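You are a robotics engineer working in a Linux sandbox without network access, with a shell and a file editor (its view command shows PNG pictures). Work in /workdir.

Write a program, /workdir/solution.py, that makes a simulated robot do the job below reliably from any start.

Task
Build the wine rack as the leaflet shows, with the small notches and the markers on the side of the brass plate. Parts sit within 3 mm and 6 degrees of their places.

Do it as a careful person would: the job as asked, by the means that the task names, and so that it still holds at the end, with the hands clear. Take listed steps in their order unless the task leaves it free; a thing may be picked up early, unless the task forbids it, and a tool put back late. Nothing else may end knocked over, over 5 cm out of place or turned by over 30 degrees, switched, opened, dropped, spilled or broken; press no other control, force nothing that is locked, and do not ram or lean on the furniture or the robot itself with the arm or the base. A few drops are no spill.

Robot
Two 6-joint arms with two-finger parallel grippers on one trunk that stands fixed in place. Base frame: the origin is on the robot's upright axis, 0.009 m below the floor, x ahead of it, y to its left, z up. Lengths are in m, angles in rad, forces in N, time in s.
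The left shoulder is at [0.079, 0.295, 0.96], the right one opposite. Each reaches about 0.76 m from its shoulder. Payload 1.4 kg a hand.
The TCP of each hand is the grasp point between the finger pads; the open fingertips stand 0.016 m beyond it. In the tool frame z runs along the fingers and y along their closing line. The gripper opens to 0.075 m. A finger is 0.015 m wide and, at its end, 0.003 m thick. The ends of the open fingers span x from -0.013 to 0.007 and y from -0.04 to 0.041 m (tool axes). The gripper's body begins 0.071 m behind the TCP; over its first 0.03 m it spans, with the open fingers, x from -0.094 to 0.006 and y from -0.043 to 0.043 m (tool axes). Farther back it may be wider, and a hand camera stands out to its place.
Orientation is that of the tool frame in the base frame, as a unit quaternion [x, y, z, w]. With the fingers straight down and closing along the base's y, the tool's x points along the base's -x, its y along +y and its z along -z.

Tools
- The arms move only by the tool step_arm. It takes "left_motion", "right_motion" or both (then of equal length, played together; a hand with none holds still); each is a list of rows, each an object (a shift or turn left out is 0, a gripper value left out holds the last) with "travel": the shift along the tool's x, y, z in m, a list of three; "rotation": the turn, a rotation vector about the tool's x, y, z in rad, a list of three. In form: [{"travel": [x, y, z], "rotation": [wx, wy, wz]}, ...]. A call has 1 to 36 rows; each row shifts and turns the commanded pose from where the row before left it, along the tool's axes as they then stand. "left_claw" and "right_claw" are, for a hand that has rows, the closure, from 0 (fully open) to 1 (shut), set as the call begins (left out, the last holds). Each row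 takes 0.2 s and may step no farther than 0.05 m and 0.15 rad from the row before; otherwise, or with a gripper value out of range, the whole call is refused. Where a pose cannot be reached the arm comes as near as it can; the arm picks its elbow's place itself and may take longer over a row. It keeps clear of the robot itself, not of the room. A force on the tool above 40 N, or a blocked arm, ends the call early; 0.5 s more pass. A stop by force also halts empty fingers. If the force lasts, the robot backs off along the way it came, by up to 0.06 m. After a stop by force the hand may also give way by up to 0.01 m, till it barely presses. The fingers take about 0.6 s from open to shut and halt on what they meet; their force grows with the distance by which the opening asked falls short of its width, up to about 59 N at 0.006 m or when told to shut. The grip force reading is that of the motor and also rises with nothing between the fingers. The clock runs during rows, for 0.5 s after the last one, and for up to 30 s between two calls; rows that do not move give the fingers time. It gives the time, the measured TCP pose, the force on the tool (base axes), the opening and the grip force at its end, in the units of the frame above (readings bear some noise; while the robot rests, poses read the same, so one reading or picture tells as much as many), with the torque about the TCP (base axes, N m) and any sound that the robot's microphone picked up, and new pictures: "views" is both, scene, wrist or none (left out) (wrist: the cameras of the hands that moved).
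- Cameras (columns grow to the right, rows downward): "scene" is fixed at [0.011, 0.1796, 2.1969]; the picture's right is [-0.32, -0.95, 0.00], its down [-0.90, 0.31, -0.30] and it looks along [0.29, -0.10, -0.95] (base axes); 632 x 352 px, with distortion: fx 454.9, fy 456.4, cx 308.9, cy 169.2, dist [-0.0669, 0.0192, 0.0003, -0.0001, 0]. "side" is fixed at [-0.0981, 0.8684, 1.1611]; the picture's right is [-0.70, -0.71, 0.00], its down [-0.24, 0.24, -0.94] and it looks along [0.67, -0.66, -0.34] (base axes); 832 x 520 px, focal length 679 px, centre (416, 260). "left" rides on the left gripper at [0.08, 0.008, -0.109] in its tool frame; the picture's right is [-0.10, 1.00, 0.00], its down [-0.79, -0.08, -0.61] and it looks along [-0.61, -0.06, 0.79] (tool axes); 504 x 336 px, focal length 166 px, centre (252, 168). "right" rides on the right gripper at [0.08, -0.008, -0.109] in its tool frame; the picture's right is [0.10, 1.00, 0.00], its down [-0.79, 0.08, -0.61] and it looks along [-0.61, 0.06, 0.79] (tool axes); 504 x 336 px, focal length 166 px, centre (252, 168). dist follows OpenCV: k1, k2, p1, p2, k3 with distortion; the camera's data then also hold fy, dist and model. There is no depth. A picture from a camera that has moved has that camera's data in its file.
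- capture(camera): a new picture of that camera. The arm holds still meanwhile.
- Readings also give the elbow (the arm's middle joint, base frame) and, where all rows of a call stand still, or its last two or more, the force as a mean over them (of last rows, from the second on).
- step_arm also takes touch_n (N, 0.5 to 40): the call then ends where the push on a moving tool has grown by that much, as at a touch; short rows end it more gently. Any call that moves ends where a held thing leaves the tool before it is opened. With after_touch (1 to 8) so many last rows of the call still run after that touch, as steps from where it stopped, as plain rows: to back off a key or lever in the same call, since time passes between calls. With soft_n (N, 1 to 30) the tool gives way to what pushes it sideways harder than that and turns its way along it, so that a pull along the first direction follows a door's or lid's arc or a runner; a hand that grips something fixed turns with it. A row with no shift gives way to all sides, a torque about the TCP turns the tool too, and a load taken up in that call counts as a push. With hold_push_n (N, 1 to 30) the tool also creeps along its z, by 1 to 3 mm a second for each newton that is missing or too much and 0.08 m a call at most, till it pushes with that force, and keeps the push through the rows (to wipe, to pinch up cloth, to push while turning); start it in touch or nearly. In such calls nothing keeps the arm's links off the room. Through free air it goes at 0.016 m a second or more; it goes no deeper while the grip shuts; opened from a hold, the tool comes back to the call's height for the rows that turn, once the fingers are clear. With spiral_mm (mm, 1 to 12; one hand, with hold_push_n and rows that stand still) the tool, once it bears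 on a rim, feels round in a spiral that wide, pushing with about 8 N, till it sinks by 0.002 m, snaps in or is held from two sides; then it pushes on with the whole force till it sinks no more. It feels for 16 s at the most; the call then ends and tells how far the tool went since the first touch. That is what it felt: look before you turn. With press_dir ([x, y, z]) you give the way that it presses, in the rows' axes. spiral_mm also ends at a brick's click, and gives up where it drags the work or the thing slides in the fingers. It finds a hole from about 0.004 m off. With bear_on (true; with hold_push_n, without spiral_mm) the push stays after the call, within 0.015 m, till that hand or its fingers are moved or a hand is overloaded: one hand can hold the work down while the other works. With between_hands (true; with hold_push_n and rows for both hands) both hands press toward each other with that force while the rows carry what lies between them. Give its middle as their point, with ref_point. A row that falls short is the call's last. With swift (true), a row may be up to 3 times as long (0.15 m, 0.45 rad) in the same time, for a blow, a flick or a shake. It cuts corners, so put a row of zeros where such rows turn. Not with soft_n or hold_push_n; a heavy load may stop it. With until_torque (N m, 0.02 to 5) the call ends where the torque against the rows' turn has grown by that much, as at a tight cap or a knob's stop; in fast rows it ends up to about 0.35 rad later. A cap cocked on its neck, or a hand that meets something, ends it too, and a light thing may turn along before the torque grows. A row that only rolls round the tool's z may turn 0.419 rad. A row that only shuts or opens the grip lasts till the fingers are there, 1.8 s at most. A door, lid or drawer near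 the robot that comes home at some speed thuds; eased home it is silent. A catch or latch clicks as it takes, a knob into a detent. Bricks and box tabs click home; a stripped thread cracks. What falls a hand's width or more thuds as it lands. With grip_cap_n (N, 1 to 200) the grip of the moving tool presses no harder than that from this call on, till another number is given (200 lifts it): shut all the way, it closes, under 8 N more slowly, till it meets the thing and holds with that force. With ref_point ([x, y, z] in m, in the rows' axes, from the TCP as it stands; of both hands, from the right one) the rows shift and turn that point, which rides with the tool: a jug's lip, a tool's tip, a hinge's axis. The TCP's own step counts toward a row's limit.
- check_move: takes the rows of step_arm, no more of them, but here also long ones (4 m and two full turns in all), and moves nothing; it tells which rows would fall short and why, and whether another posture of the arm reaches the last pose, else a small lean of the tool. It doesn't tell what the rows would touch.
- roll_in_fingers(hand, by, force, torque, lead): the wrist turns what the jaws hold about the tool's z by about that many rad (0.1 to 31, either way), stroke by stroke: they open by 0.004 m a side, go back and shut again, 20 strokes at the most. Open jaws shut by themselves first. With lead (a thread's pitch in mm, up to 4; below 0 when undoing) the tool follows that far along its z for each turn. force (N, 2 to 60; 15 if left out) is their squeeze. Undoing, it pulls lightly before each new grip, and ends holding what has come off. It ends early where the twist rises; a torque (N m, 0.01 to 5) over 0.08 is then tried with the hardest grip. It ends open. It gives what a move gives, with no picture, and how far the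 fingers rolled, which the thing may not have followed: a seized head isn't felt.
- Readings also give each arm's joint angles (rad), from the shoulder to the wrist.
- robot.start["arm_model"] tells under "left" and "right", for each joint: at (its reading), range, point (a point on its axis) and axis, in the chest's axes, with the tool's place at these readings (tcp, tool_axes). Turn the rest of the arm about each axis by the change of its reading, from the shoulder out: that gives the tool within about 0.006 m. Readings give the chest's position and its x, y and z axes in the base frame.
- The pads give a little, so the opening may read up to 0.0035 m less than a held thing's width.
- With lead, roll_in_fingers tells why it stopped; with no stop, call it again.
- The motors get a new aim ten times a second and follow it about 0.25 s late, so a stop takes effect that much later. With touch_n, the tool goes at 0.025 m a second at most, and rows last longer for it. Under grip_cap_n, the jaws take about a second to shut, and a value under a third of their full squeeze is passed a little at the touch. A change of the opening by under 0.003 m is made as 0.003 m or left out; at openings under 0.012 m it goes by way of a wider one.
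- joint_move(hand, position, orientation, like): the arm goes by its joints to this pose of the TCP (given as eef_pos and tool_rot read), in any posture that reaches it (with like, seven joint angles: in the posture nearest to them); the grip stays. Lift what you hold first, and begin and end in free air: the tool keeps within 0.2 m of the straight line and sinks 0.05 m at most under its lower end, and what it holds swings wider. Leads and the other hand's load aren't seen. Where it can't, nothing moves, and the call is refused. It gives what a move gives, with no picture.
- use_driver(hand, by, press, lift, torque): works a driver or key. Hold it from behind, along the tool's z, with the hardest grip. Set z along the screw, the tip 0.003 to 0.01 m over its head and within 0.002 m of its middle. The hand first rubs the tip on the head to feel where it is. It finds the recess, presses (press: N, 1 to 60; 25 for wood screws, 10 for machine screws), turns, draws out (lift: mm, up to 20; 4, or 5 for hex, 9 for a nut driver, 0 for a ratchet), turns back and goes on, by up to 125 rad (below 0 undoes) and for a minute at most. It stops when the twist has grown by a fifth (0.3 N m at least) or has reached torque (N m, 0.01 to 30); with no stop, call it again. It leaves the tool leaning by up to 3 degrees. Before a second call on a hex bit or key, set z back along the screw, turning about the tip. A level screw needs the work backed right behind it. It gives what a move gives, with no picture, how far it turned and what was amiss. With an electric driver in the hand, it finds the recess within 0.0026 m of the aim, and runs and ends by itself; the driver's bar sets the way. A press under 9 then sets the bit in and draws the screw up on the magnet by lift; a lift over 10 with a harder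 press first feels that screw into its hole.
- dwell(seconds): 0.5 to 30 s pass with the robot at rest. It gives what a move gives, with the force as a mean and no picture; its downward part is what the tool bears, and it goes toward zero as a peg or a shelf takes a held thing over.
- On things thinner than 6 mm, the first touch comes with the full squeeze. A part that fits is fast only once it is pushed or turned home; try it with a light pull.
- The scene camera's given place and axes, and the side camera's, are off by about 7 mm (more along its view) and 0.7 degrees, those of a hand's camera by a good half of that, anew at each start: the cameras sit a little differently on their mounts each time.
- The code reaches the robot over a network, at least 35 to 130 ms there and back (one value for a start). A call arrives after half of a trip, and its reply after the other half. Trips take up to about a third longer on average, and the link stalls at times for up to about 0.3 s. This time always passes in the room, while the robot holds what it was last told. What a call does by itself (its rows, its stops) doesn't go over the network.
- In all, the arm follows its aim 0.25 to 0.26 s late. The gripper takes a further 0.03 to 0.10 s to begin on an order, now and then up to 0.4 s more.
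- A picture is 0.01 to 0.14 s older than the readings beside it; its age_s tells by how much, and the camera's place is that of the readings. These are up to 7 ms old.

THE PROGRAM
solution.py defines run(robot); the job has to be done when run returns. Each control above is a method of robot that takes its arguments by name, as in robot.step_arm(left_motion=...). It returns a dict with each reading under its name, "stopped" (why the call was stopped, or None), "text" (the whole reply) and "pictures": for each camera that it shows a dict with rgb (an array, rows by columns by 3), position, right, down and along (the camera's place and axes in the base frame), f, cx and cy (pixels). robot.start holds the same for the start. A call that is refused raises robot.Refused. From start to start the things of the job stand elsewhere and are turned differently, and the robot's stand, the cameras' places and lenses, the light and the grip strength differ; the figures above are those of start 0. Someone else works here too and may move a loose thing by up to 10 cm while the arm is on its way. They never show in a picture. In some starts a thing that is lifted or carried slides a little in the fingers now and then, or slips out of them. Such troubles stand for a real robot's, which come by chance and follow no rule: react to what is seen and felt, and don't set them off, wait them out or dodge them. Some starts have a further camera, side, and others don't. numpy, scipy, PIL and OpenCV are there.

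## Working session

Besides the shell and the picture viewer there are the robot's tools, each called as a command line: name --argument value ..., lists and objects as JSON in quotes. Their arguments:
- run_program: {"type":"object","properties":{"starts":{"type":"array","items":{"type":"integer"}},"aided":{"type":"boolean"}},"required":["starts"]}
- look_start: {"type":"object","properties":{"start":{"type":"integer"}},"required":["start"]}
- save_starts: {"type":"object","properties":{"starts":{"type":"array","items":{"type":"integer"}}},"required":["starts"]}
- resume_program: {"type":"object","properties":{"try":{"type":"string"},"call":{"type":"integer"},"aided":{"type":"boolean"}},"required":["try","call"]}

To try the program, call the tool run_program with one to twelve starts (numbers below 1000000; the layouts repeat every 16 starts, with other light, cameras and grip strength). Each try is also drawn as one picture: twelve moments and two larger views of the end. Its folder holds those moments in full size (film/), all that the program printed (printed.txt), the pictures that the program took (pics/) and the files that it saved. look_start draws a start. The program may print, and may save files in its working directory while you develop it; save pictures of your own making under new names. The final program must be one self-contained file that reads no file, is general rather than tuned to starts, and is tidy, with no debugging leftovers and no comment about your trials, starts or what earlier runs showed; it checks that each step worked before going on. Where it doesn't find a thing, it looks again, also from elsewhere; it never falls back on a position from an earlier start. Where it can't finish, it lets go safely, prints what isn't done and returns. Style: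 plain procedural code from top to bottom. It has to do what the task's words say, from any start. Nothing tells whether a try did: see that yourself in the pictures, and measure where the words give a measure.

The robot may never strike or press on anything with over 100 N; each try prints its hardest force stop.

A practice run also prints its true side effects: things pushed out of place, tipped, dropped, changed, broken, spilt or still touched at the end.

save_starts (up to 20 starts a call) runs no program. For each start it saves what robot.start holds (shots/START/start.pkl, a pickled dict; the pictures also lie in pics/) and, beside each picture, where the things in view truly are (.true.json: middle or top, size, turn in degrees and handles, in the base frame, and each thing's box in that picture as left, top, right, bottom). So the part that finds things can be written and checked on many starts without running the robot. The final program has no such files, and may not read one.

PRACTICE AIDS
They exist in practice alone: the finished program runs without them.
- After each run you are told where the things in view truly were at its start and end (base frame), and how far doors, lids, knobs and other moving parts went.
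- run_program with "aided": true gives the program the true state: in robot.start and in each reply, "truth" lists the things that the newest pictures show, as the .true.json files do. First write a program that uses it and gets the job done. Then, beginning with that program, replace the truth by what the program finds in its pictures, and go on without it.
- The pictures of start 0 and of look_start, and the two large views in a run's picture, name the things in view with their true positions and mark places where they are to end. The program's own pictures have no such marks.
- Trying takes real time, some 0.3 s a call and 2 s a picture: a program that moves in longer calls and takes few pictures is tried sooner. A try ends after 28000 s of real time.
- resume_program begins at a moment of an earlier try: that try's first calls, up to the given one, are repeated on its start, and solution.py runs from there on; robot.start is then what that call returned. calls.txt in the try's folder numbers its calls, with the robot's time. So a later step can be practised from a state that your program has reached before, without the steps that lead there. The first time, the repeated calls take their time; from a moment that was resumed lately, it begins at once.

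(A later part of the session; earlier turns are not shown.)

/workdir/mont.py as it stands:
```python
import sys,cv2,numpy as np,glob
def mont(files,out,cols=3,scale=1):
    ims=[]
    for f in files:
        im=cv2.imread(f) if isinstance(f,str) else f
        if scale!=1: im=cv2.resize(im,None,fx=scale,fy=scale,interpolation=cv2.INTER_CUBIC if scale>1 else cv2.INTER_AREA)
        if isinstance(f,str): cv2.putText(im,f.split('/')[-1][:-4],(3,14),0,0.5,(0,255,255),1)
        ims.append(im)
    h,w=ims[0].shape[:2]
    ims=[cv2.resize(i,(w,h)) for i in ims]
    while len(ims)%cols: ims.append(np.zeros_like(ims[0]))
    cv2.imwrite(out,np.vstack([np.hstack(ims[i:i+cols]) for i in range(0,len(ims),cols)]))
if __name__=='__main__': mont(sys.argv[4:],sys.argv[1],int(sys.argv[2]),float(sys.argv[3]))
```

View /workdir/v/a.jpg

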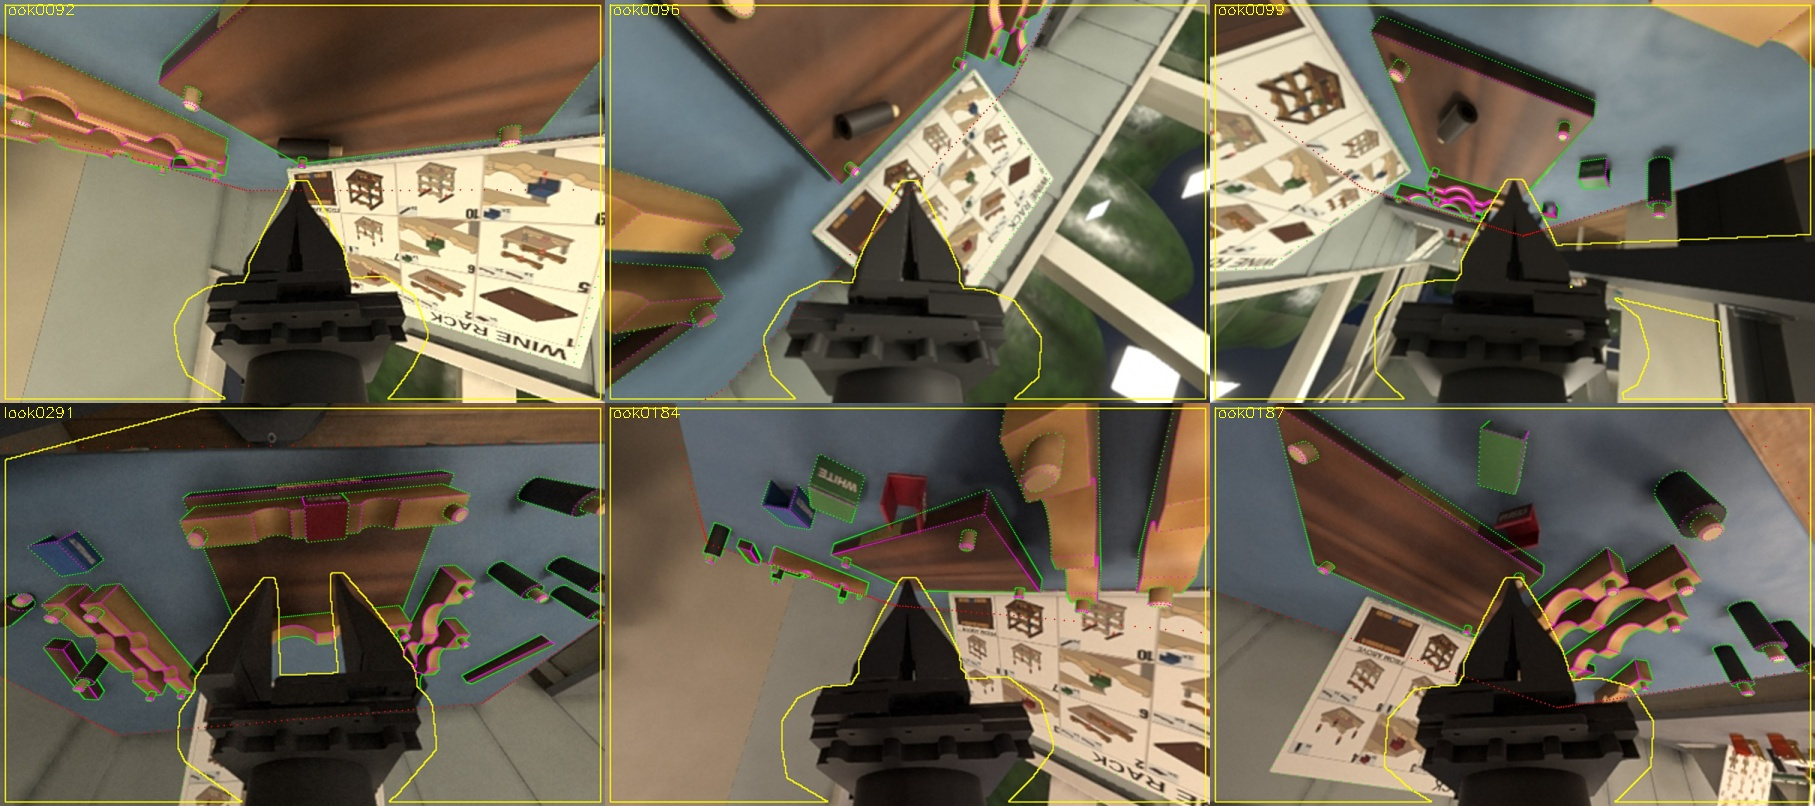

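```bash
cd /workdir && cat src/z_debug.py build.py st.py && cat ed.py
```

```text
import pickle, time as _time
cv2.setNumThreads(1)
np.set_printoptions(precision=3, suppress=True, linewidth=170)
DBG = Bag(lines=[], loud=False, pics=[], n=0, draw=False)
def debug(*a):
    s = ' '.join(f'{x:.4g}' if isinstance(x, (float, np.floating)) else str(x.round(1) if a[0] in ('above', 'nodded', 'eased', 'pressed', 'MOUNTED') and isinstance(x, np.ndarray) else x) for x in a)
    DBG.lines.append(f'[{DBG.n}] ' + s)
    if DBG.loud: print(s)
    if hasattr(DBG, 'log'): DBG.log.write(DBG.lines[-1] + '\n')
def tag(t): return t.kind.split()[0][:4] + str([i for i, x in enumerate(world.things) if x is t][0])
def drawn(view, z=2):
    up_to_date([view])
    im = view.image.clip(0, 255).astype(np.uint8)[..., ::-1].copy()
    e = cv2.morphologyEx(view.hidden.astype(np.uint8), cv2.MORPH_GRADIENT, np.ones((2, 2), np.uint8)) > 0
    im[e] = (0, 255, 255)
    im = cv2.resize(im, None, fx=z, fy=z, interpolation=cv2.INTER_CUBIC)
    if found_things():
        o = outline(view, found_things())
        for u, s in zip(o.pixels, o.rim): cv2.circle(im, tuple(np.round(((u + .5) * z - .5) * 16).astype(int).tolist()), 8, (0, 255, 0) if s else (255, 0, 255), -1, cv2.LINE_AA, 4)
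    if world.table.edge is not None:
        f, h = world.table.edge; f = where(world.table) @ f; f[2, 3] = 0; c = carry(f, CORNERS[[0, 1, 3, 2, 0]] * [*h, 0]) + table_height() * Z
        for a, b in zip(c, c[1:]):
            for u in project(view, np.linspace(a, b, 60)): cv2.circle(im, tuple(np.clip(u * z, -99, 9999).astype(int).tolist()), 1, (0, 0, 255), -1)
    return im
def debug_observe(view, things, attempt, odds, doubts, wrong):
    if wrong.any(): debug('  doubt', attempt, [f'{tag(t)} o{o:.0f} s{t.shown:.0f} m{t.match:.2f} t{t.tinted:.2f}' for t, o, w in zip(things, odds, wrong) if w])
import os, json, traceback
DBG.resumed = False; DBG.drops = []; DBG.turns = 100; DBG.truth = None; DBG.files = True; DBG.stamp = _time.time()
def debug_start(robot):
    cfg = json.load(open('/workdir/cfg.json')) if os.path.exists('/workdir/cfg.json') else {}
    print('cfg', cfg, os.getcwd(), os.cpu_count())
    DBG.turns = cfg.get('turns', 100); DBG.drops = cfg.get('drops', []); DBG.log = open('log.txt', 'w', buffering=1); DBG.calls = open('calls.pkl', 'wb')
    def wrap(name):
        def call(**kw):
            reply = getattr(robot, name)(**kw); DBG.n += 1
            if reply.get('truth'): DBG.truth = reply['truth']
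            if 'sound' in reply['text'].lower() or 'heard' in reply['text']: debug('SOUND', [l for l in reply['text'].split('\n') if 'sound' in l.lower() or 'heard' in l])
            pickle.dump((DBG.n, name, {k: v for k, v in kw.items() if 'motion' not in k}, [a.command for a in world.arms], {k: v for k, v in reply.items() if k != 'pictures'}), DBG.calls); DBG.calls.flush()
            return reply
        return call
    proxy = Bag(start=robot.start, Refused=robot.Refused, **{n: wrap(n) for n in ('step_arm', 'capture', 'dwell', 'joint_move')})
    if robot.start['time_s'] > 0:
        w = pickle.load(open(cfg['state'], 'rb')); vars(world).update(w); world.robot = proxy; DBG.resumed = True; DBG.n = w['n']; exec(cfg.get('exec', ''))
    return proxy
def debug_drop(move):
    arm, part = move.arm, move.part; k = part.kind.split()[-1]
    if k not in DBG.drops: return False
    DBG.drops.remove(k); rng = np.random.default_rng(int(1e6 * where(arm)[0, 3]))
    for i in range(300):
        frame = where(part); mid = pose(middle_of(part)); to = mid.copy()
        if i < 100 and rng.random() < .35: to[:2, 3] = where(world.base)[:2, 3] + rng.uniform(-.1, .1, 2); to[2, 3] += .03
        spin = pose(rotation=frame[:3, 0] * rng.choice([-.9, .9]) if k == 'rail' else rng.uniform(.8, 1.4) * unit(rng.normal(size=3) * [1, 1, 0]))
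        tool = to @ turn(2, rng.normal() * .3) @ spin @ inv(mid) @ where(arm)
        if np.isfinite(tool_costs(arm, tool[None], .05, obstacles(part), .01))[0] and travel_to(arm, tool): break
    set_opening(arm, .07); travel_to(arm, raised(tool, .03)); set_opening(arm, 0); debug('THROWN', tag(part), to[:3, 3])
    return True
def debug_dump(name, *more):
    w = dict(vars(world), robot=None, n=DBG.n)
    pickle.dump((w, *more) if more else w, open(name, 'wb'))
def debug_save():
    debug('STATE', f'real {_time.time() - DBG.stamp:.0f}s cpu {_time.process_time():.0f}s')
    if DBG.files: debug_dump(f'state{DBG.n:04d}.pkl')
    DBG.count = getattr(DBG, 'count', 0) + 1
    return DBG.count
def debug_before(view):
    debug_dump(f'look{DBG.n:04d}.pkl', view.camera, view.image.astype(np.uint8), view.focal, view.centre)
def debug_after(view):
    cv2.imwrite(f'look{DBG.n:04d}.jpg', drawn(view), [cv2.IMWRITE_JPEG_QUALITY, 88])
    for a in world.arms:
        p = held_by(a)
        if p: debug('   held', tag(p), f's{p.shown:.0f} m{p.match:.2f} t{p.tinted:.2f}', np.round(1000 * p.local[:3, 3], 1), np.round(p.local[:3, 2], 3))
vars(DBG).update(dict(gain=0), **json.loads(os.environ.get('P', '{}')))
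"""python3 build.py [final] -> solution.py ; always writes lib.py (debug version)"""
import sys,glob
fs=sorted(glob.glob('/workdir/src/*.py'))
full=''.join(open(f).read() for f in fs)
open('/workdir/lib.py','w').write(full)
if 'final' in sys.argv:
    full=''.join(l for f in fs if '/z_' not in f for l in open(f) if not l.rstrip().endswith('#D'))
for a in sys.argv[1:]:
    if a.endswith('.py'): full+=open(a).read()
open('/workdir/solution.py','w').write(full)
import os;os.environ['OMP_NUM_THREADS']=os.environ['OPENBLAS_NUM_THREADS']='1'
import sys,glob,time
import lib
from lib import *
from mont import mont
def state(run,n):
    vars(world).clear();vars(world).update(pickle.load(open(glob.glob(f'runs/{run}/state{n:04d}.pkl')[0],'rb')))
def shot(run,n):
    w,cam,im,f,c=pickle.load(open(glob.glob(f'runs/{run}/look{n:04d}.pkl')[0],'rb'));vars(world).clear();vars(world).update(w);im=im.astype(np.float32)
    return Bag(camera=cam,frame=where(cam),image=im,light=(im/100)**2.2,focal=f,centre=c,size=np.array(im.shape[1::-1]),colours=None)
def calls(run):
    f=open(glob.glob(f'runs/{run}/calls.pkl')[0],'rb');C={}
    while 1:
        try:c=pickle.load(f);C[c[0]]=c
        except EOFError:return C
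"""edit helper: ed(old,new) finds the one src file containing old"""
import glob
def ed(old,new):
    hits=[(f,open(f).read()) for f in sorted(glob.glob('/workdir/src/*.py'))];n=sum(s.count(old) for f,s in hits)
    if n!=1: print('EDIT FAILED',n,repr(old[:70]));return
    for f,s in hits:
        if old in s: open(f,'w').write(s.replace(old,new))
def fn(new):
    """replace the top-level function(s) of the same name"""
    import re
    for part in re.split(r'\n\n\n(?=def )',new.strip('\n')):
        name=re.match(r'def (\w+)',part).group(1)
        for f in sorted(glob.glob('/workdir/src/*.py')):
            s=open(f).read();m=re.search(r'^def '+name+r'\(.*?(?=\n\n\n|\n?\Z)',s,re.S|re.M)
            if m: open(f,'w').write(s[:m.start()]+part+s[m.end():]);last=(f,part);break
        else:
            f,p=last;s=open(f).read();open(f,'w').write(s.replace(p,p+'\n\n\n'+part));last=(f,part);print('added',name)
def rm(*names):
    import re
    for name in names:
        for f in sorted(glob.glob('/workdir/src/*.py')):
            s=open(f).read();m=re.search(r'^def '+name+r'\(.*?(\n\n\n|\Z)',s,re.S|re.M)
            if m: open(f,'w').write((s[:m.start()]+s[m.end():]).rstrip('\n')+'\n')
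```

```bash
cd /workdir && cat src/d_vision.py
```

```text
# ---------------------------------------------------------------- pictures

# Colour, mean and spread of (red/green, blue/green, brightness) as logarithms against the table's,
# correlation of the first two, weight.
COLOURS = [(TABLE, (0, 0, 0), (.035, .032, .3), -.7, 1), (TABLE, (.03, -.03, -.7), (.05, .05, .3), -.7, .15),
           (OAK, (.43, -.56, -.2), (.06, .1, .45), -.8, 1), (DOWEL, (.33, -.43, .2), (.06, .1, .4), -.87, 1),
           (WALNUT, (.45, -.32, -.45), (.07, .06, .3), -.8, 1), (BLACK, (.16, -.12, -1.1), (.065, .06, .27), -.7, 1),
           (RED, (1, -.04, -.3), (.3, .05, .35), .7, 1), (RED, (.4, -.11, .45), (.15, .04, .25), 0, .2),
           (GREEN, (-.19, -.53, -.1), (.09, .13, .35), .85, 1), (BLUE, (-.17, .24, -.3), (.07, .06, .35), -.85, 1),
           (PAPER, (.19, -.21, .55), (.05, .05, .2), -.7, 1)]


def tints(image):
    logs = np.log(image + 8)
    return np.dstack([logs[..., 0] - logs[..., 1], logs[..., 2] - logs[..., 1], logs.mean(2)])


def make_view(name, picture):
    image, focal = picture['rgb'], picture['f']
    centre = np.array([picture['cx'], picture['cy']]) - .5
    if 'dist' in picture:
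        lens, ideal = (np.array([[focal, 0, centre[0]], [0, down, centre[1]], [0, 0, 1]])
                       for down in (picture['fy'], focal))
        image = cv2.undistort(image, lens, np.array(picture['dist'], float), None, ideal)
    camera = world.cameras[name]
    image = image.astype(np.float32)
    return Bag(camera=camera, frame=where(camera), image=image, light=(image / 100) ** 2.2, focal=focal,
               centre=centre, size=np.array(image.shape[1::-1]), colours=None)


def project(view, points):
    local = (points - view.frame[:3, 3]) @ view.frame[:3, :3]
    return local[..., :2] / np.maximum(local[..., 2:], 1e-4) * view.focal + view.centre


def pixel_index(view, pixels):
    """Rows and columns; what lies outside lands on the picture's rim, which counts as hidden."""
    return tuple(np.clip(pixels[..., axis] + .5, 0, view.size[axis] - 1).astype(int) for axis in (1, 0))


def balance_colours(views):
    """Learns how each camera shows the table, the bluest large surface in front of the robot."""
    spots = lattice(np.arange(.33, .7, .01), np.arange(-.4, .4, .01), (table_height(),))
    for camera in world.cameras.values():
        samples = []
        for view in views:
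            if view.camera is camera:
                pixels = project(view, spots)
                pixels = pixels[((pixels > 0) & (pixels < view.size)).all(1)]
                samples.append(tints(cv2.blur(view.image, (3, 3)))[pixel_index(view, pixels)])
        samples = np.vstack(samples)
        samples = samples[samples[:, 2] > np.percentile(samples[:, 2], 80) - .7]
        warmth = samples[:, 0] - samples[:, 1]
        camera.table_tint = np.median(samples[warmth < np.percentile(warmth, 8) + .1], 0)


def colour_chances(view):
    tint = tints(cv2.GaussianBlur(view.image, (0, 0), .5)) - view.camera.table_tint
    chances = np.zeros((PAPER + 1,) + tint.shape[:2], np.float32)
    chances[OTHER] = 3
    for colour, mean, spread, link, weight in COLOURS:
        red, blue, light = ((tint[..., i] - mean[i]) / spread[i] for i in range(3))
        distance = (red * red + blue * blue - 2 * link * red * blue) / (1 - link ** 2) + light * light
        chances[colour] += weight / np.prod(spread) / (1 - link ** 2) ** .5 * cv2.pow(1 + distance / 7, -5)
    chances /= chances.sum(0)
    chances[OAK], chances[DOWEL] = chances[OAK] + .7 * chances[DOWEL], chances[DOWEL] + .6 * chances[OAK]
    return chances


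def cover(view, mask, balls):
    """Paints the hull of some balls into a mask."""
    points = (balls[:, None, :3] + balls[:, None, 3:] * unit(lattice(*3 * [(-1, 0, 1)]))).reshape(-1, 3)
    points = points[(points - view.frame[:3, 3]) @ view.frame[:3, 2] > .015]
    if len(points):
        cv2.fillConvexPoly(mask, cv2.convexHull(np.round(project(view, points)).astype(np.int32)), 1)


def hidden_by_robot(view):
    mask = np.zeros(view.image.shape[:2], np.uint8)
    for piece in TRUNK:
        cover(view, mask, piece)
    for arm in world.arms:
        pieces = arm_balls(link_frames(arm), arm.opening)
        for piece in pieces[:-1] if view.camera.parent is arm else pieces:
            cover(view, mask, piece)
    mask[[0, -1]] = mask[:, [0, -1]] = 1
    return cv2.dilate(mask, np.ones((7, 7), np.uint8)) > 0


def table_height():
    return world.table.local[2, 3]


# ---------------------------------------------------------------- fitting outlines to a picture

def entry(faces, limits, origin, rays):
    """How far along each ray a convex solid begins."""
    slopes = faces @ rays.T + 1e-12
    crossings = (limits - faces @ origin)[:, None] / slopes
    enters, leaves = np.where(slopes < 0, crossings, 0).max(0), np.where(slopes > 0, crossings, np.inf).min(0)
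    return np.where(enters < leaves, enters, np.inf)


def cast(things, origin, rays):
    """How far along each ray the first thing lies, and its colour."""
    depths, colours = np.full(len(rays), np.inf), np.full(len(rays), OTHER)
    for thing in things:
        back = inv(where(thing))
        start, local = carry(back, origin)[0], rays @ back[:3, :3].T
        near = np.flatnonzero(entry(BOX_FACES, np.r_[thing.shape.high, -thing.shape.low] + 1e-4, start, local) < depths)
        for faces, limits, colour in thing.shape.solids if len(near) else ():
            depth = entry(faces, limits, start, local[near])
            first = depth < depths[near]
            depths[near[first]], colours[near[first]] = depth[first], colour
    return depths, colours


def edges_from(thing, eye):
    """Point, step, two face normals and colour of each piece of edge, with the sides of tubes as seen."""
    frame, tubes, edges = where(thing), thing.shape.tubes, [thing.shape.edges]
    toward = (carry(inv(frame), eye) - tubes[:, :3])[:, :2]
    for side in (-1, 1):
        angle = np.arctan2(*toward.T[::-1]) + side * np.arccos(np.minimum(tubes[:, 3] / norm(toward, axis=1), 1))
        out, before, after = (turn(2, angle + step)[:, :3, 0] for step in (0, -.1, .1))
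        edges.append(np.c_[tubes[:, :3] + tubes[:, 3:4] * out, 0 * out + EDGE_STEP * Z, before, after, tubes[:, 4]])
    edges = np.vstack(edges)
    vectors = edges[:, :12].reshape(-1, 4, 3) @ frame[:3, :3].T
    vectors[:, 0] += frame[:3, 3]
    return vectors, edges[:, 12].astype(int)


def outline(view, things):
    """The pieces of edge that a view should show."""
    eye = view.frame[:3, 3]
    edges, colours = zip(*[edges_from(thing, eye) for thing in things])
    owners = np.repeat(np.arange(len(things)), [len(colour) for colour in colours])
    edges, colours = np.concatenate(edges), np.concatenate(colours)
    facing = ((eye - edges[:, :1]) * edges[:, 2:]).sum(2) > 0
    keep = np.flatnonzero(facing.any(1) & ~view.hidden[pixel_index(view, project(view, edges[:, 0]))])
    lifted = edges[keep, 0] + 3e-4 * (edges[keep, 2:] * facing[keep, :, None]).sum(1)
    keep = keep[cast(found_things(), eye, lifted - eye)[0] > .995]
    points, steps, outward = edges[keep, 0], edges[keep, 1], edges[keep, 2:].sum(1)
    pixels = project(view, points)
    along = project(view, points + steps / 2) - project(view, points - steps / 2)
    normals = unit(along[:, ::-1] * [1, -1])
    normals[((project(view, points + 1e-4 * outward) - pixels) * normals).sum(1) < 0] *= -1
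    beside = np.c_[(pixels + 1.5 * normals - view.centre) / view.focal, np.ones(len(keep))] @ view.frame[:3, :3].T
    rim = ~facing[keep].all(1) & (cast(found_things(), eye, beside)[1] != colours[keep])
    local = (points - eye) @ view.frame[:3, :3]
    pull = np.c_[normals, -(normals * local[:, :2]).sum(1) / local[:, 2]] @ view.frame[:3, :3].T
    pull *= view.focal / local[:, 2:]
    return Bag(points=points, pixels=pixels, normals=normals, weights=np.minimum(norm(along, axis=1) / 3, 1),
               colours=colours[keep], owners=owners[keep], rim=rim, slopes=np.c_[pull, np.cross(points, pull)])


def edge_candidates(view, lines):
    """Offsets along each normal at which the picture changes most, and how clear the changes are."""
    if not len(lines.pixels):
        return np.zeros((2, 0, 22))
    offsets = np.arange(-6.5, 6.6, .5)
    pixels = lines.pixels[:, None] + offsets[:, None] * lines.normals[:, None]
    profile = sum(cv2.remap(view.light, (pixels + side * lines.normals[:, None, ::-1] * [1, -1]).astype(np.float32),
                            None, cv2.INTER_CUBIC, borderMode=cv2.BORDER_REPLICATE) for side in (-1, 0, 1)) / 3
    change = norm(profile[:, 3:] - profile[:, :-3] + profile[:, 2:-1] - profile[:, 1:-2], axis=2) / 2
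    before, here, after = change[:, :-2], change[:, 1:-1], change[:, 2:]
    peak = (here > before) & (here >= after)
    places = offsets[2:-3] + .25 + .25 * peak * (before - after) / np.minimum(before - 2 * here + after, -1e-9)
    contrast = here / (abs(profile[:, 2:-3] + profile[:, 3:-2]).mean(2) / 2 + .02) ** .55
    return places, peak * contrast ** 2 / (contrast ** 2 + .25 ** 2)


def nearest_edges(candidates, expected, tolerance):
    gaps = candidates[0] - expected[:, None]
    votes = candidates[1] * np.exp(-.5 * (gaps / tolerance) ** 2)
    total = votes.sum(1)
    return expected + (votes * gaps).sum(1) / (total + 1e-9), total / (total + .15)


def rough_motion(view, lines, covariance):
    """The small motion of an outline that best lays it round patches of its colours."""
    picks = world.random.choice(len(lines.rim), min(300, 2 * lines.rim.sum()),
                                p=lines.weights * lines.rim / (lines.weights @ lines.rim))
    points, normals, colours = lines.points[picks], lines.normals[picks], lines.colours[picks]
    pivot = pose(points.mean(0))
    covariance = inv(adjoint(pivot)) @ covariance @ inv(adjoint(pivot)).T + 1e-10 * np.eye(6)
    used, colours = np.unique(colours, return_inverse=True)
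    motions = world.random.multivariate_normal(np.zeros(6), covariance, 2000)
    motions[0] = 0
    for blur in (4, 3, 2.5, 2, 1.5, 1.2, 1):
        chances = np.array([cv2.GaussianBlur(view.colours[colour], (0, 0), blur) * ~view.hidden for colour in used])
        pixels = project(view, carry(pivot @ from_six(motions) @ inv(pivot), points))
        inner, outer = (chances[(colours, *pixel_index(view, pixels + side * (blur + .5) * normals))] for side in (-1, 1))
        scores = (inner - .8 * outer).mean(1)
        scores = scores / max(scores.max(), .1) - .004 * (motions @ inv(covariance) * motions).sum(1)
        best = motions[np.argsort(-scores)[:25]]
        scatter = world.random.multivariate_normal(np.zeros(6), .35 * np.cov(best.T) + 1e-4 * covariance, 700)
        motions = np.vstack([best[0], best[world.random.integers(25, size=700)] + scatter])
    return adjoint(pivot) @ motions[0]


def rough_fit(view, things):
    """Brings what is too uncertain for the edge fit near its place, the whole scene first."""
    errors, covariance = np.zeros(len(world.covariance)), world.covariance
    standing = [thing for thing in things if not is_arm(thing.parent)]
    groups = [standing] + [[thing] + [child for child in things if child.parent is thing] for thing in standing]
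    lines = outline(view, things)
    for number, group in enumerate(groups):
        members = [index for index, thing in enumerate(things) if any(thing is member for member in group)]
        chosen = Bag(**{name: values[np.isin(lines.owners, members)] for name, values in vars(lines).items()})
        if chosen.weights @ chosen.rim < (8 if number else 40):
            continue
        leader = group[0] if number else min((things[index] for index in np.unique(chosen.owners)), key=own_spread)
        slopes = slopes_of(leader) - slopes_of(view.camera)
        spread = slopes @ covariance @ slopes.T
        blurred = np.percentile((chosen.slopes @ spread * chosen.slopes).sum(1), 80) ** .5 > 1.5
        motion = rough_motion(view, chosen, 2 * spread) if blurred else np.zeros(6)
        sharpness = 8 * chosen.slopes.T @ chosen.slopes / len(chosen.slopes)
        gain = covariance @ slopes.T @ np.linalg.solve(np.eye(6) + sharpness @ spread, sharpness)
        covariance = covariance - gain @ slopes @ covariance
        if blurred:
            errors += gain @ motion
            correct(gain @ motion)
            view.frame = where(view.camera)
            lines = outline(view, things)
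    return errors


def own_spread(thing):
    return np.diag(world.covariance)[thing.span][:3].sum() ** .5


def edge_information(lines, chosen, offsets, trust):
    """What one thing's edges say on its motion, less what small flaws of the picture could explain."""
    normals, pixels = lines.normals[chosen], lines.pixels[chosen] - lines.pixels[chosen].mean(0)
    pixels = pixels / (pixels.std() * 1.4 + 1)
    flaws = .15 * np.c_[normals, normals * pixels[:, :1], normals * pixels[:, 1:], 1.5 * lines.rim[chosen]]
    columns = np.c_[lines.slopes[chosen], offsets[chosen], flaws]
    sums = columns.T * (trust * lines.weights)[chosen] / .35 ** 2 @ columns
    sums = sums[:7, :7] - sums[:7, 7:] @ np.linalg.solve(sums[7:, 7:] + np.eye(7), sums[7:, :7])
    return sums[:6, :6], sums[:6, 6]


def fine_fit(view, things, errors):
    """Updates the filter from the edges, and tells for each thing how much likelier it is that it moved."""
    for tolerances in ((2.5, 2, 1.5, 1.2), (1, .8, .7)):
        lines = outline(view, things)
        seen = np.unique(lines.owners)
        if not len(seen):
            return np.zeros(len(things))
        candidates, expected = edge_candidates(view, lines), np.zeros(len(lines.owners))
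        slopes = (np.array([slopes_of(things[index]) for index in seen]) - slopes_of(view.camera)).reshape(-1, len(errors))
        cross = world.covariance @ slopes.T
        for tolerance in tolerances:
            offsets, trust = nearest_edges(candidates, expected, tolerance)
            blocks, pulls = zip(*[edge_information(lines, lines.owners == index, offsets, trust) for index in seen])
            sharpness = block_diag(*blocks)
            damping = inv(np.eye(len(slopes)) + sharpness @ slopes @ cross)
            surprise = damping @ (np.concatenate(pulls) + sharpness @ slopes @ errors)
            step = cross @ surprise - errors
            expected = (lines.slopes * (slopes @ step).reshape(-1, 6)[np.searchsorted(seen, lines.owners)]).sum(1)
        correct(step)
        errors, view.frame = errors + step, where(view.camera)
    weight = damping @ sharpness
    covariance = world.covariance - cross @ weight @ cross.T
    world.covariance = (covariance + covariance.T) / 2
    odds = []
    for thing in things:
        own, knock = slopes[:, thing.span], disturbance(thing)
        widened = np.eye(6) + knock @ own.T @ weight @ own
        odds.append((surprise @ own @ np.linalg.solve(widened, knock @ own.T @ surprise)
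                     - np.linalg.slogdet(widened)[1]) / 2)
    return np.array(odds)


def judge(view, things):
    """Notes for each thing how much of its outline should show, and how well edges and colours bear it out."""
    lines = outline(view, things)
    inner, outer = (pixel_index(view, lines.pixels + side * lines.normals) for side in (-2.5, 2.5))
    brightness = tints(np.array([view.image[inner], view.image[outer]]))[..., 2].max(0) - view.camera.table_tint[2]
    signs = np.array([edge_presence(view, lines), view.colours[(lines.colours, *inner)]])
    for thing in things:
        members = [index for index, other in enumerate(things) if other is thing or other.parent is thing]
        weights = lines.weights * lines.rim * (brightness > -.5) * np.isin(lines.owners, members)
        thing.shown = weights.sum()
        thing.match, thing.tinted = signs @ weights / (thing.shown + 1e-9)
        thing.amiss = thing.shown > (25 if is_arm(thing.parent) else 10) and thing.match + .4 * thing.tinted < .62


def edge_presence(view, lines):
    places, clarity = edge_candidates(view, lines)
    leeway = 1.5 + 2 * (.0004 * norm(lines.slopes[:, :3], axis=1, keepdims=True)) ** 2
    return (clarity * np.exp(-places ** 2 / leeway)).max(1)


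def edge_maps(view):
    """How clear an edge is at each pixel, for eight directions across it."""
    light = cv2.GaussianBlur(view.light, (0, 0), .6)
    right, down = (cv2.Sobel(light, -1, *order) / (light.mean(2, keepdims=True) + .02) ** .55 for order in ((1, 0), (0, 1)))
    changes = np.array([norm(right * across + down * along, axis=2)
                        for across, along in turn(2, np.arange(8) * np.pi / 8)[:, :2, 0].tolist()])
    changes = np.maximum(changes - np.roll(changes, 4, 0), 0)
    return np.where(view.hidden, .2, changes / (changes + .5)).astype(np.float32)


def follow_slip(view, part, edges):
    """Moves a held part along the finger pads if its outline fits clearly better there. Tells whether it did."""
    lines, hand = outline(view, [part]), where(part.parent)
    if lines.weights.sum() < 12:
        return False
    directions = np.round(np.arctan2(*lines.normals.T[::-1]) * 8 / np.pi).astype(int) % 8
    weights = lines.weights / ((lines.normals @ lines.normals.T) ** 4 @ lines.weights) ** .5
    spread = np.array([.007, .007, .006 / part.shape.high.max()])
    slips = spread * world.random.uniform([-1.6, -.6, -3], [1.6, 1.7, 3], (4000, 3))
    slips[:, 2] *= world.random.random(len(slips)) ** 2
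    steps = np.vstack([np.diag(spread * [.04, .04, .08]), [*.003 * part.local[[0, 2], 0], 0]])
    for blur in (2.5, 2, 1.5, 1.2, 1, .8, .8, .8):
        slips[-1] = 0
        motions = hand @ pose(slips[:, :2] @ [X, Z]) @ turn(1, slips[:, 2]) @ inv(hand)
        pixels = project(view, carry(motions, lines.points))
        chances = np.where(view.hidden, .5, cv2.GaussianBlur(view.colours[part.shape.colour], (0, 0), blur))
        inner, outer = (chances[pixel_index(view, pixels + side * (blur + 1) * lines.normals)] for side in (-1, 1))
        signs = np.array([cv2.GaussianBlur(edge, (0, 0), blur) for edge in edges])[(directions, *pixel_index(view, pixels))]
        scores = (signs + .3 * lines.rim * (inner - outer)) @ weights / weights.sum()
        scores -= (slips / spread) ** 2 @ [.015, .015, .06]
        best = slips[np.argsort(-scores)[:30]]
        slips = np.vstack([best, np.tile(best, (30, 1)) + blur * world.random.normal(size=(900, 4)) @ steps])
    DBG.gain = max(DBG.gain, scores.max() - scores[-1])  #D
    if scores.max() < scores[-1] + .7 / lines.weights.sum() ** .5:
        return False
    debug('SLIPPED', tag(part), 1000 * best[0], scores.max(), scores[-1])  #D
    part.local = inv(hand) @ motions[scores.argmax()] @ where(part)
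    loosen(part, .12)
    return True


def observe(view):
    """Takes a view into the filter. Things that do not fit are taken as moved and sought nearby."""
    view.frame = where(view.camera)
    view.hidden = hidden_by_robot(view)
    if view.colours is None:
        view.colours = colour_chances(view)
    things = [thing for thing in found_things() if thing.kind != 'leaflet']
    for thing in things:
        loosen(thing, .03)
        if is_arm(thing.parent) and thing.parent is view.camera.parent:
            edges = edge_maps(view)
            if follow_slip(view, thing, edges):
                follow_slip(view, thing, edges)
    poses, covariance = [node.local for node in world.nodes], world.covariance
    doubts, needed = np.zeros(len(things), int), np.zeros(len(things))
    for attempt in range(4):
        for node, local in zip(world.nodes, poses):
            node.local = local
        world.covariance, view.frame = covariance.copy(), where(view.camera)
        for thing, doubt in zip(things, doubts):
            loosen(thing, (0, 1, 3, 0)[doubt])
        fitted = [thing for thing, doubt in zip(things, doubts) if doubt < 3]
        if not fitted:
            break
        odds = np.zeros(len(things))
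        odds[doubts < 3] = fine_fit(view, fitted, rough_fit(view, fitted))
        judge(view, things)
        matches, amiss = np.array([thing.match for thing in things]), np.array([thing.amiss for thing in things])
        needed = np.where(doubts > 0, needed, np.where(amiss, np.maximum(matches + .2, .62), matches - .05))
        moved = (doubts == 0) & (odds > max(8, odds.max() / 2))
        unfounded = (doubts == 2) & (np.array([thing.shown for thing in things]) < 20)
        wrong = (moved | amiss | unfounded | (matches < needed)) & (doubts < 3)
        debug_observe(view, things, attempt, odds, doubts, wrong)  #D
        if not wrong.any():
            break
        doubts += wrong
    view.from_table = inv(where(world.table)) @ view.frame
```

```bash
cd /workdir && cat src/c_estimate.py; cat dry.sh; cat cnt.sh ev.sh seg.sh
```

```text
# ---------------------------------------------------------------- what is known, and how well
#
# One Kalman filter holds all poses. Each node has a pose in its parent's axes and six numbers of
# error. An arm has its joints' offsets, their give under weight and their passing play instead.

ARM_SPREAD = np.array([[.008, .008, .008, .055, .035, .045], [1e-5, .0005, .0005, .003, .003, .001],
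                       [.003, .002, .002, .003, .003, .003]])
ARM_GIVE = [0, .0008, .0001, .008, .004, 0]
KINDS = (['base', 'leaflet'] + 3 * ['neck rail'] + 3 * ['bottle rail'] + 2 * ['top bar'] + 8 * ['post']
         + list(MARKERS))


def add_node(parent, local, spread, **more):
    start = sum(len(node.spread) for node in world.nodes)
    node = Bag(parent=parent, local=local, spread=np.ravel(spread), span=slice(start, start + np.size(spread)), **more)
    world.nodes.append(node)
    return node


def camera_pose(picture):
    axes = np.array([picture['right'], picture['down'], picture['along']]).T
    return pose(picture['position'], Rotation.from_matrix(axes).as_rotvec())


def set_up(robot):
    vars(world).clear()
    vars(world).update(robot=robot, random=np.random.default_rng(0), nodes=[], arms=[], cameras={},
                       placed=False, caution=1)
    pictures = robot.start['pictures']
    world.table = add_node(None, pose(.74 * Z), [.03, .03, .015, 0, 0, .02], edge=None)
    world.cameras['scene'] = add_node(None, camera_pose(pictures['scene']), [.007, .007, .015, .012, .012, .012])
    for name, side in (('left', 1), ('right', -1)):
        shoulder = pose([.06, .3 * side, .96])
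        root = add_node(None, shoulder @ turn(1, -.015), [.005, .003, .003, .006, .008, .002])
        arm = add_node(root, np.array([np.zeros(6), ARM_GIVE, np.zeros(6)]), ARM_SPREAD,
                       name=name, side=side, shoulder=shoulder, opening=FULL_OPENING, sag=np.zeros(6), astray=False)
        arm.angles = arm.command = motor_angles(arm, robot.start)
        mounting = inv(chain(shoulder, arm.angles)[6]) @ camera_pose(pictures[name])
        world.arms.append(arm)
        world.cameras[name] = add_node(arm, mounting, [.0035] * 3 + [.006] * 3)
    world.shapes = {kind: make_shape(kind) for kind in dict.fromkeys(KINDS)}
    world.things = [add_node(world.table, pose(), np.zeros(6), kind=kind, shape=world.shapes[kind], found=False,
                             slot=None, checked_at=0, misses=0, failures=0, shown=0, amiss=False) for kind in KINDS]
    world.base, world.parts = world.things[0], world.things[2:]
    world.slots, world.reserved = rack_slots(), blocks_of([])
    forget_certainty()


def forget_certainty():
    spread = np.diag(np.concatenate([node.spread for node in world.nodes]))
    for arm in world.arms:
        spread[arm.parent.span.start, arm.span.start + 3] = .24 * ARM_SPREAD[0, 3]  # the wrist errs about the TCP
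    world.covariance = spread @ spread.T


def is_arm(node):
    return any(node is arm for arm in world.arms)


def angle_errors(arm, angles):
    return arm.local[0] + arm.local[1] * weight_torques(angles) + arm.local[2]


def true_angles(arm):
    return arm.angles + angle_errors(arm, arm.angles)


def link_frames(arm):
    return chain(arm.parent.local, true_angles(arm))


def where(node):
    if node is None:
        return np.eye(4)
    return link_frames(node)[6] if is_arm(node) else where(node.parent) @ node.local


def slopes_of(node):
    """How the filter's errors move a node, as a small motion about the origin."""
    if node is None:
        return np.zeros((6, len(world.covariance)))
    slopes = slopes_of(node.parent)
    if is_arm(node):
        joints = jacobian(link_frames(node), np.zeros(3))
        slopes[:, node.span] = np.hstack([joints, joints * weight_torques(node.angles), joints])
    else:
        slopes[:, node.span] = adjoint(where(node))
    return slopes


def correct(errors):
    for node in world.nodes:
        error = errors[node.span]
        node.local = node.local + error.reshape(3, 6) if is_arm(node) else node.local @ from_six(error)


def take_readings(reply):
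    for arm in world.arms:
        angles = motor_angles(arm, reply)
        moved = norm(angles - arm.angles)
        arm.angles, arm.opening = angles, reply[arm.name + '_width']
        kept = (.85 if moved > .002 else .98) * np.exp(-moved / .4)
        play = slice(arm.span.stop - 6, arm.span.stop)
        arm.local = arm.local * [[1], [1], [kept]]
        world.covariance[play] *= kept
        world.covariance[:, play] *= kept
        world.covariance[play, play] += (1 - kept ** 2) * np.diag(ARM_SPREAD[2] ** 2)


def attach(thing, parent):
    """From now on the thing moves with another parent."""
    change = np.eye(len(world.covariance))
    change[thing.span] = inv(adjoint(where(thing))) @ (slopes_of(thing) - slopes_of(parent))
    world.covariance = change @ world.covariance @ change.T
    thing.local, thing.parent = inv(where(parent)) @ where(thing), parent


def in_own_axes(thing, frame, spread):
    """The covariance of motions that have this spread in the axes of a frame."""
    slopes = adjoint(inv(where(thing)) @ frame) * spread
    return slopes @ slopes.T


def disturbance(thing):
    """The covariance of a knock or a slide, for a thing on the table, on the rack or in a hand."""
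    if is_arm(thing.parent):
        return in_own_axes(thing, where(thing.parent), [.004, .0005, .004, .01, .1, .01])
    if thing.parent is world.base:
        shift = (.005, .0005, .0015) if thing.kind in MARKERS else (.001, .001, .003)
        return np.diag(np.square([*shift, .02, .03, .005]))
    spin = .004 / max(.015, thing.shape.high[0])
    return in_own_axes(thing, pose(where(thing)[:3, 3]), [.005, .005, .0001, .001, .001, spin])


def loosen(thing, share=1):
    world.covariance[thing.span, thing.span] += share ** 2 * disturbance(thing)


def assume(thing, parent, frame, share):
    """Forgets where a thing was and puts it at a pose, within a share of a disturbance."""
    thing.parent, thing.local, thing.found = parent, inv(where(parent)) @ frame, True
    world.covariance[thing.span] = world.covariance[:, thing.span] = 0
    loosen(thing, share)


def constrain(thing, wanted, frame, spread):
    """Takes in that a thing has the wanted pose on its parent, within a spread in the axes of a frame."""
    noise = in_own_axes(thing, frame, spread)
    gain = world.covariance[:, thing.span] @ inv(world.covariance[thing.span, thing.span] + noise)
    gap = adjoint(inv(where(thing)) @ frame) @ to_six(inv(frame) @ wanted @ inv(where(thing)) @ frame)
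    world.covariance = world.covariance - gain @ world.covariance[thing.span]
    correct(gain @ gap)


def found_things():
    return [thing for thing in world.things if thing.found]


def held_by(arm):
    return next((thing for thing in found_things() if thing.parent is arm), None)
python3 build.py; (python3 t_dry.py 16 17 18 19 20 21 22 23 > v/o1.txt &  python3 t_dry.py 24 25 26 27 28 29 30 31 > v/o2.txt; wait); cat v/o1.txt v/o2.txt | grep -v "rack is built\|Not mounted" | tr -d "':,{}"
for d in runs/$1_start*; do echo -n "$d "; for w in MOVE " table " MOUNTED BLOCKED FAILED STOPPED ASTRAY DROPPED SEEK ASIDE RAKE SLIDE "NO ROUTE" SOUND HINDERED MISPLACED EXC doubt; do c=$(grep -c "$w" $d/log.txt); [ $c -gt 0 ] && echo -n "$w:$c "; done; echo; done
# ev.sh run_start : trouble events with the move before
grep -E "MOVE|BLOCKED|FAILED|STOPPED|ASTRAY|DROPPED|SEEK|SOUGHT|ASIDE|RAKE|NO ROUTE|SOUND|EXC|HINDERED|MISPLACED" runs/$1/log.txt | cut -c1-${2:-150} | awk '/MOVE/{m=$0;next} {k=$2" "$3; if(k==last&&!m){next}; last=k; if(m)print m; m=""; print}'
# seg.sh run a b
awk -v a=$2 -v b=$3 '{n=substr($1,2)+0} n>=a&&n<=b' runs/$1/log.txt | grep -v "${4:-STATE}" | cut -c1-190
```

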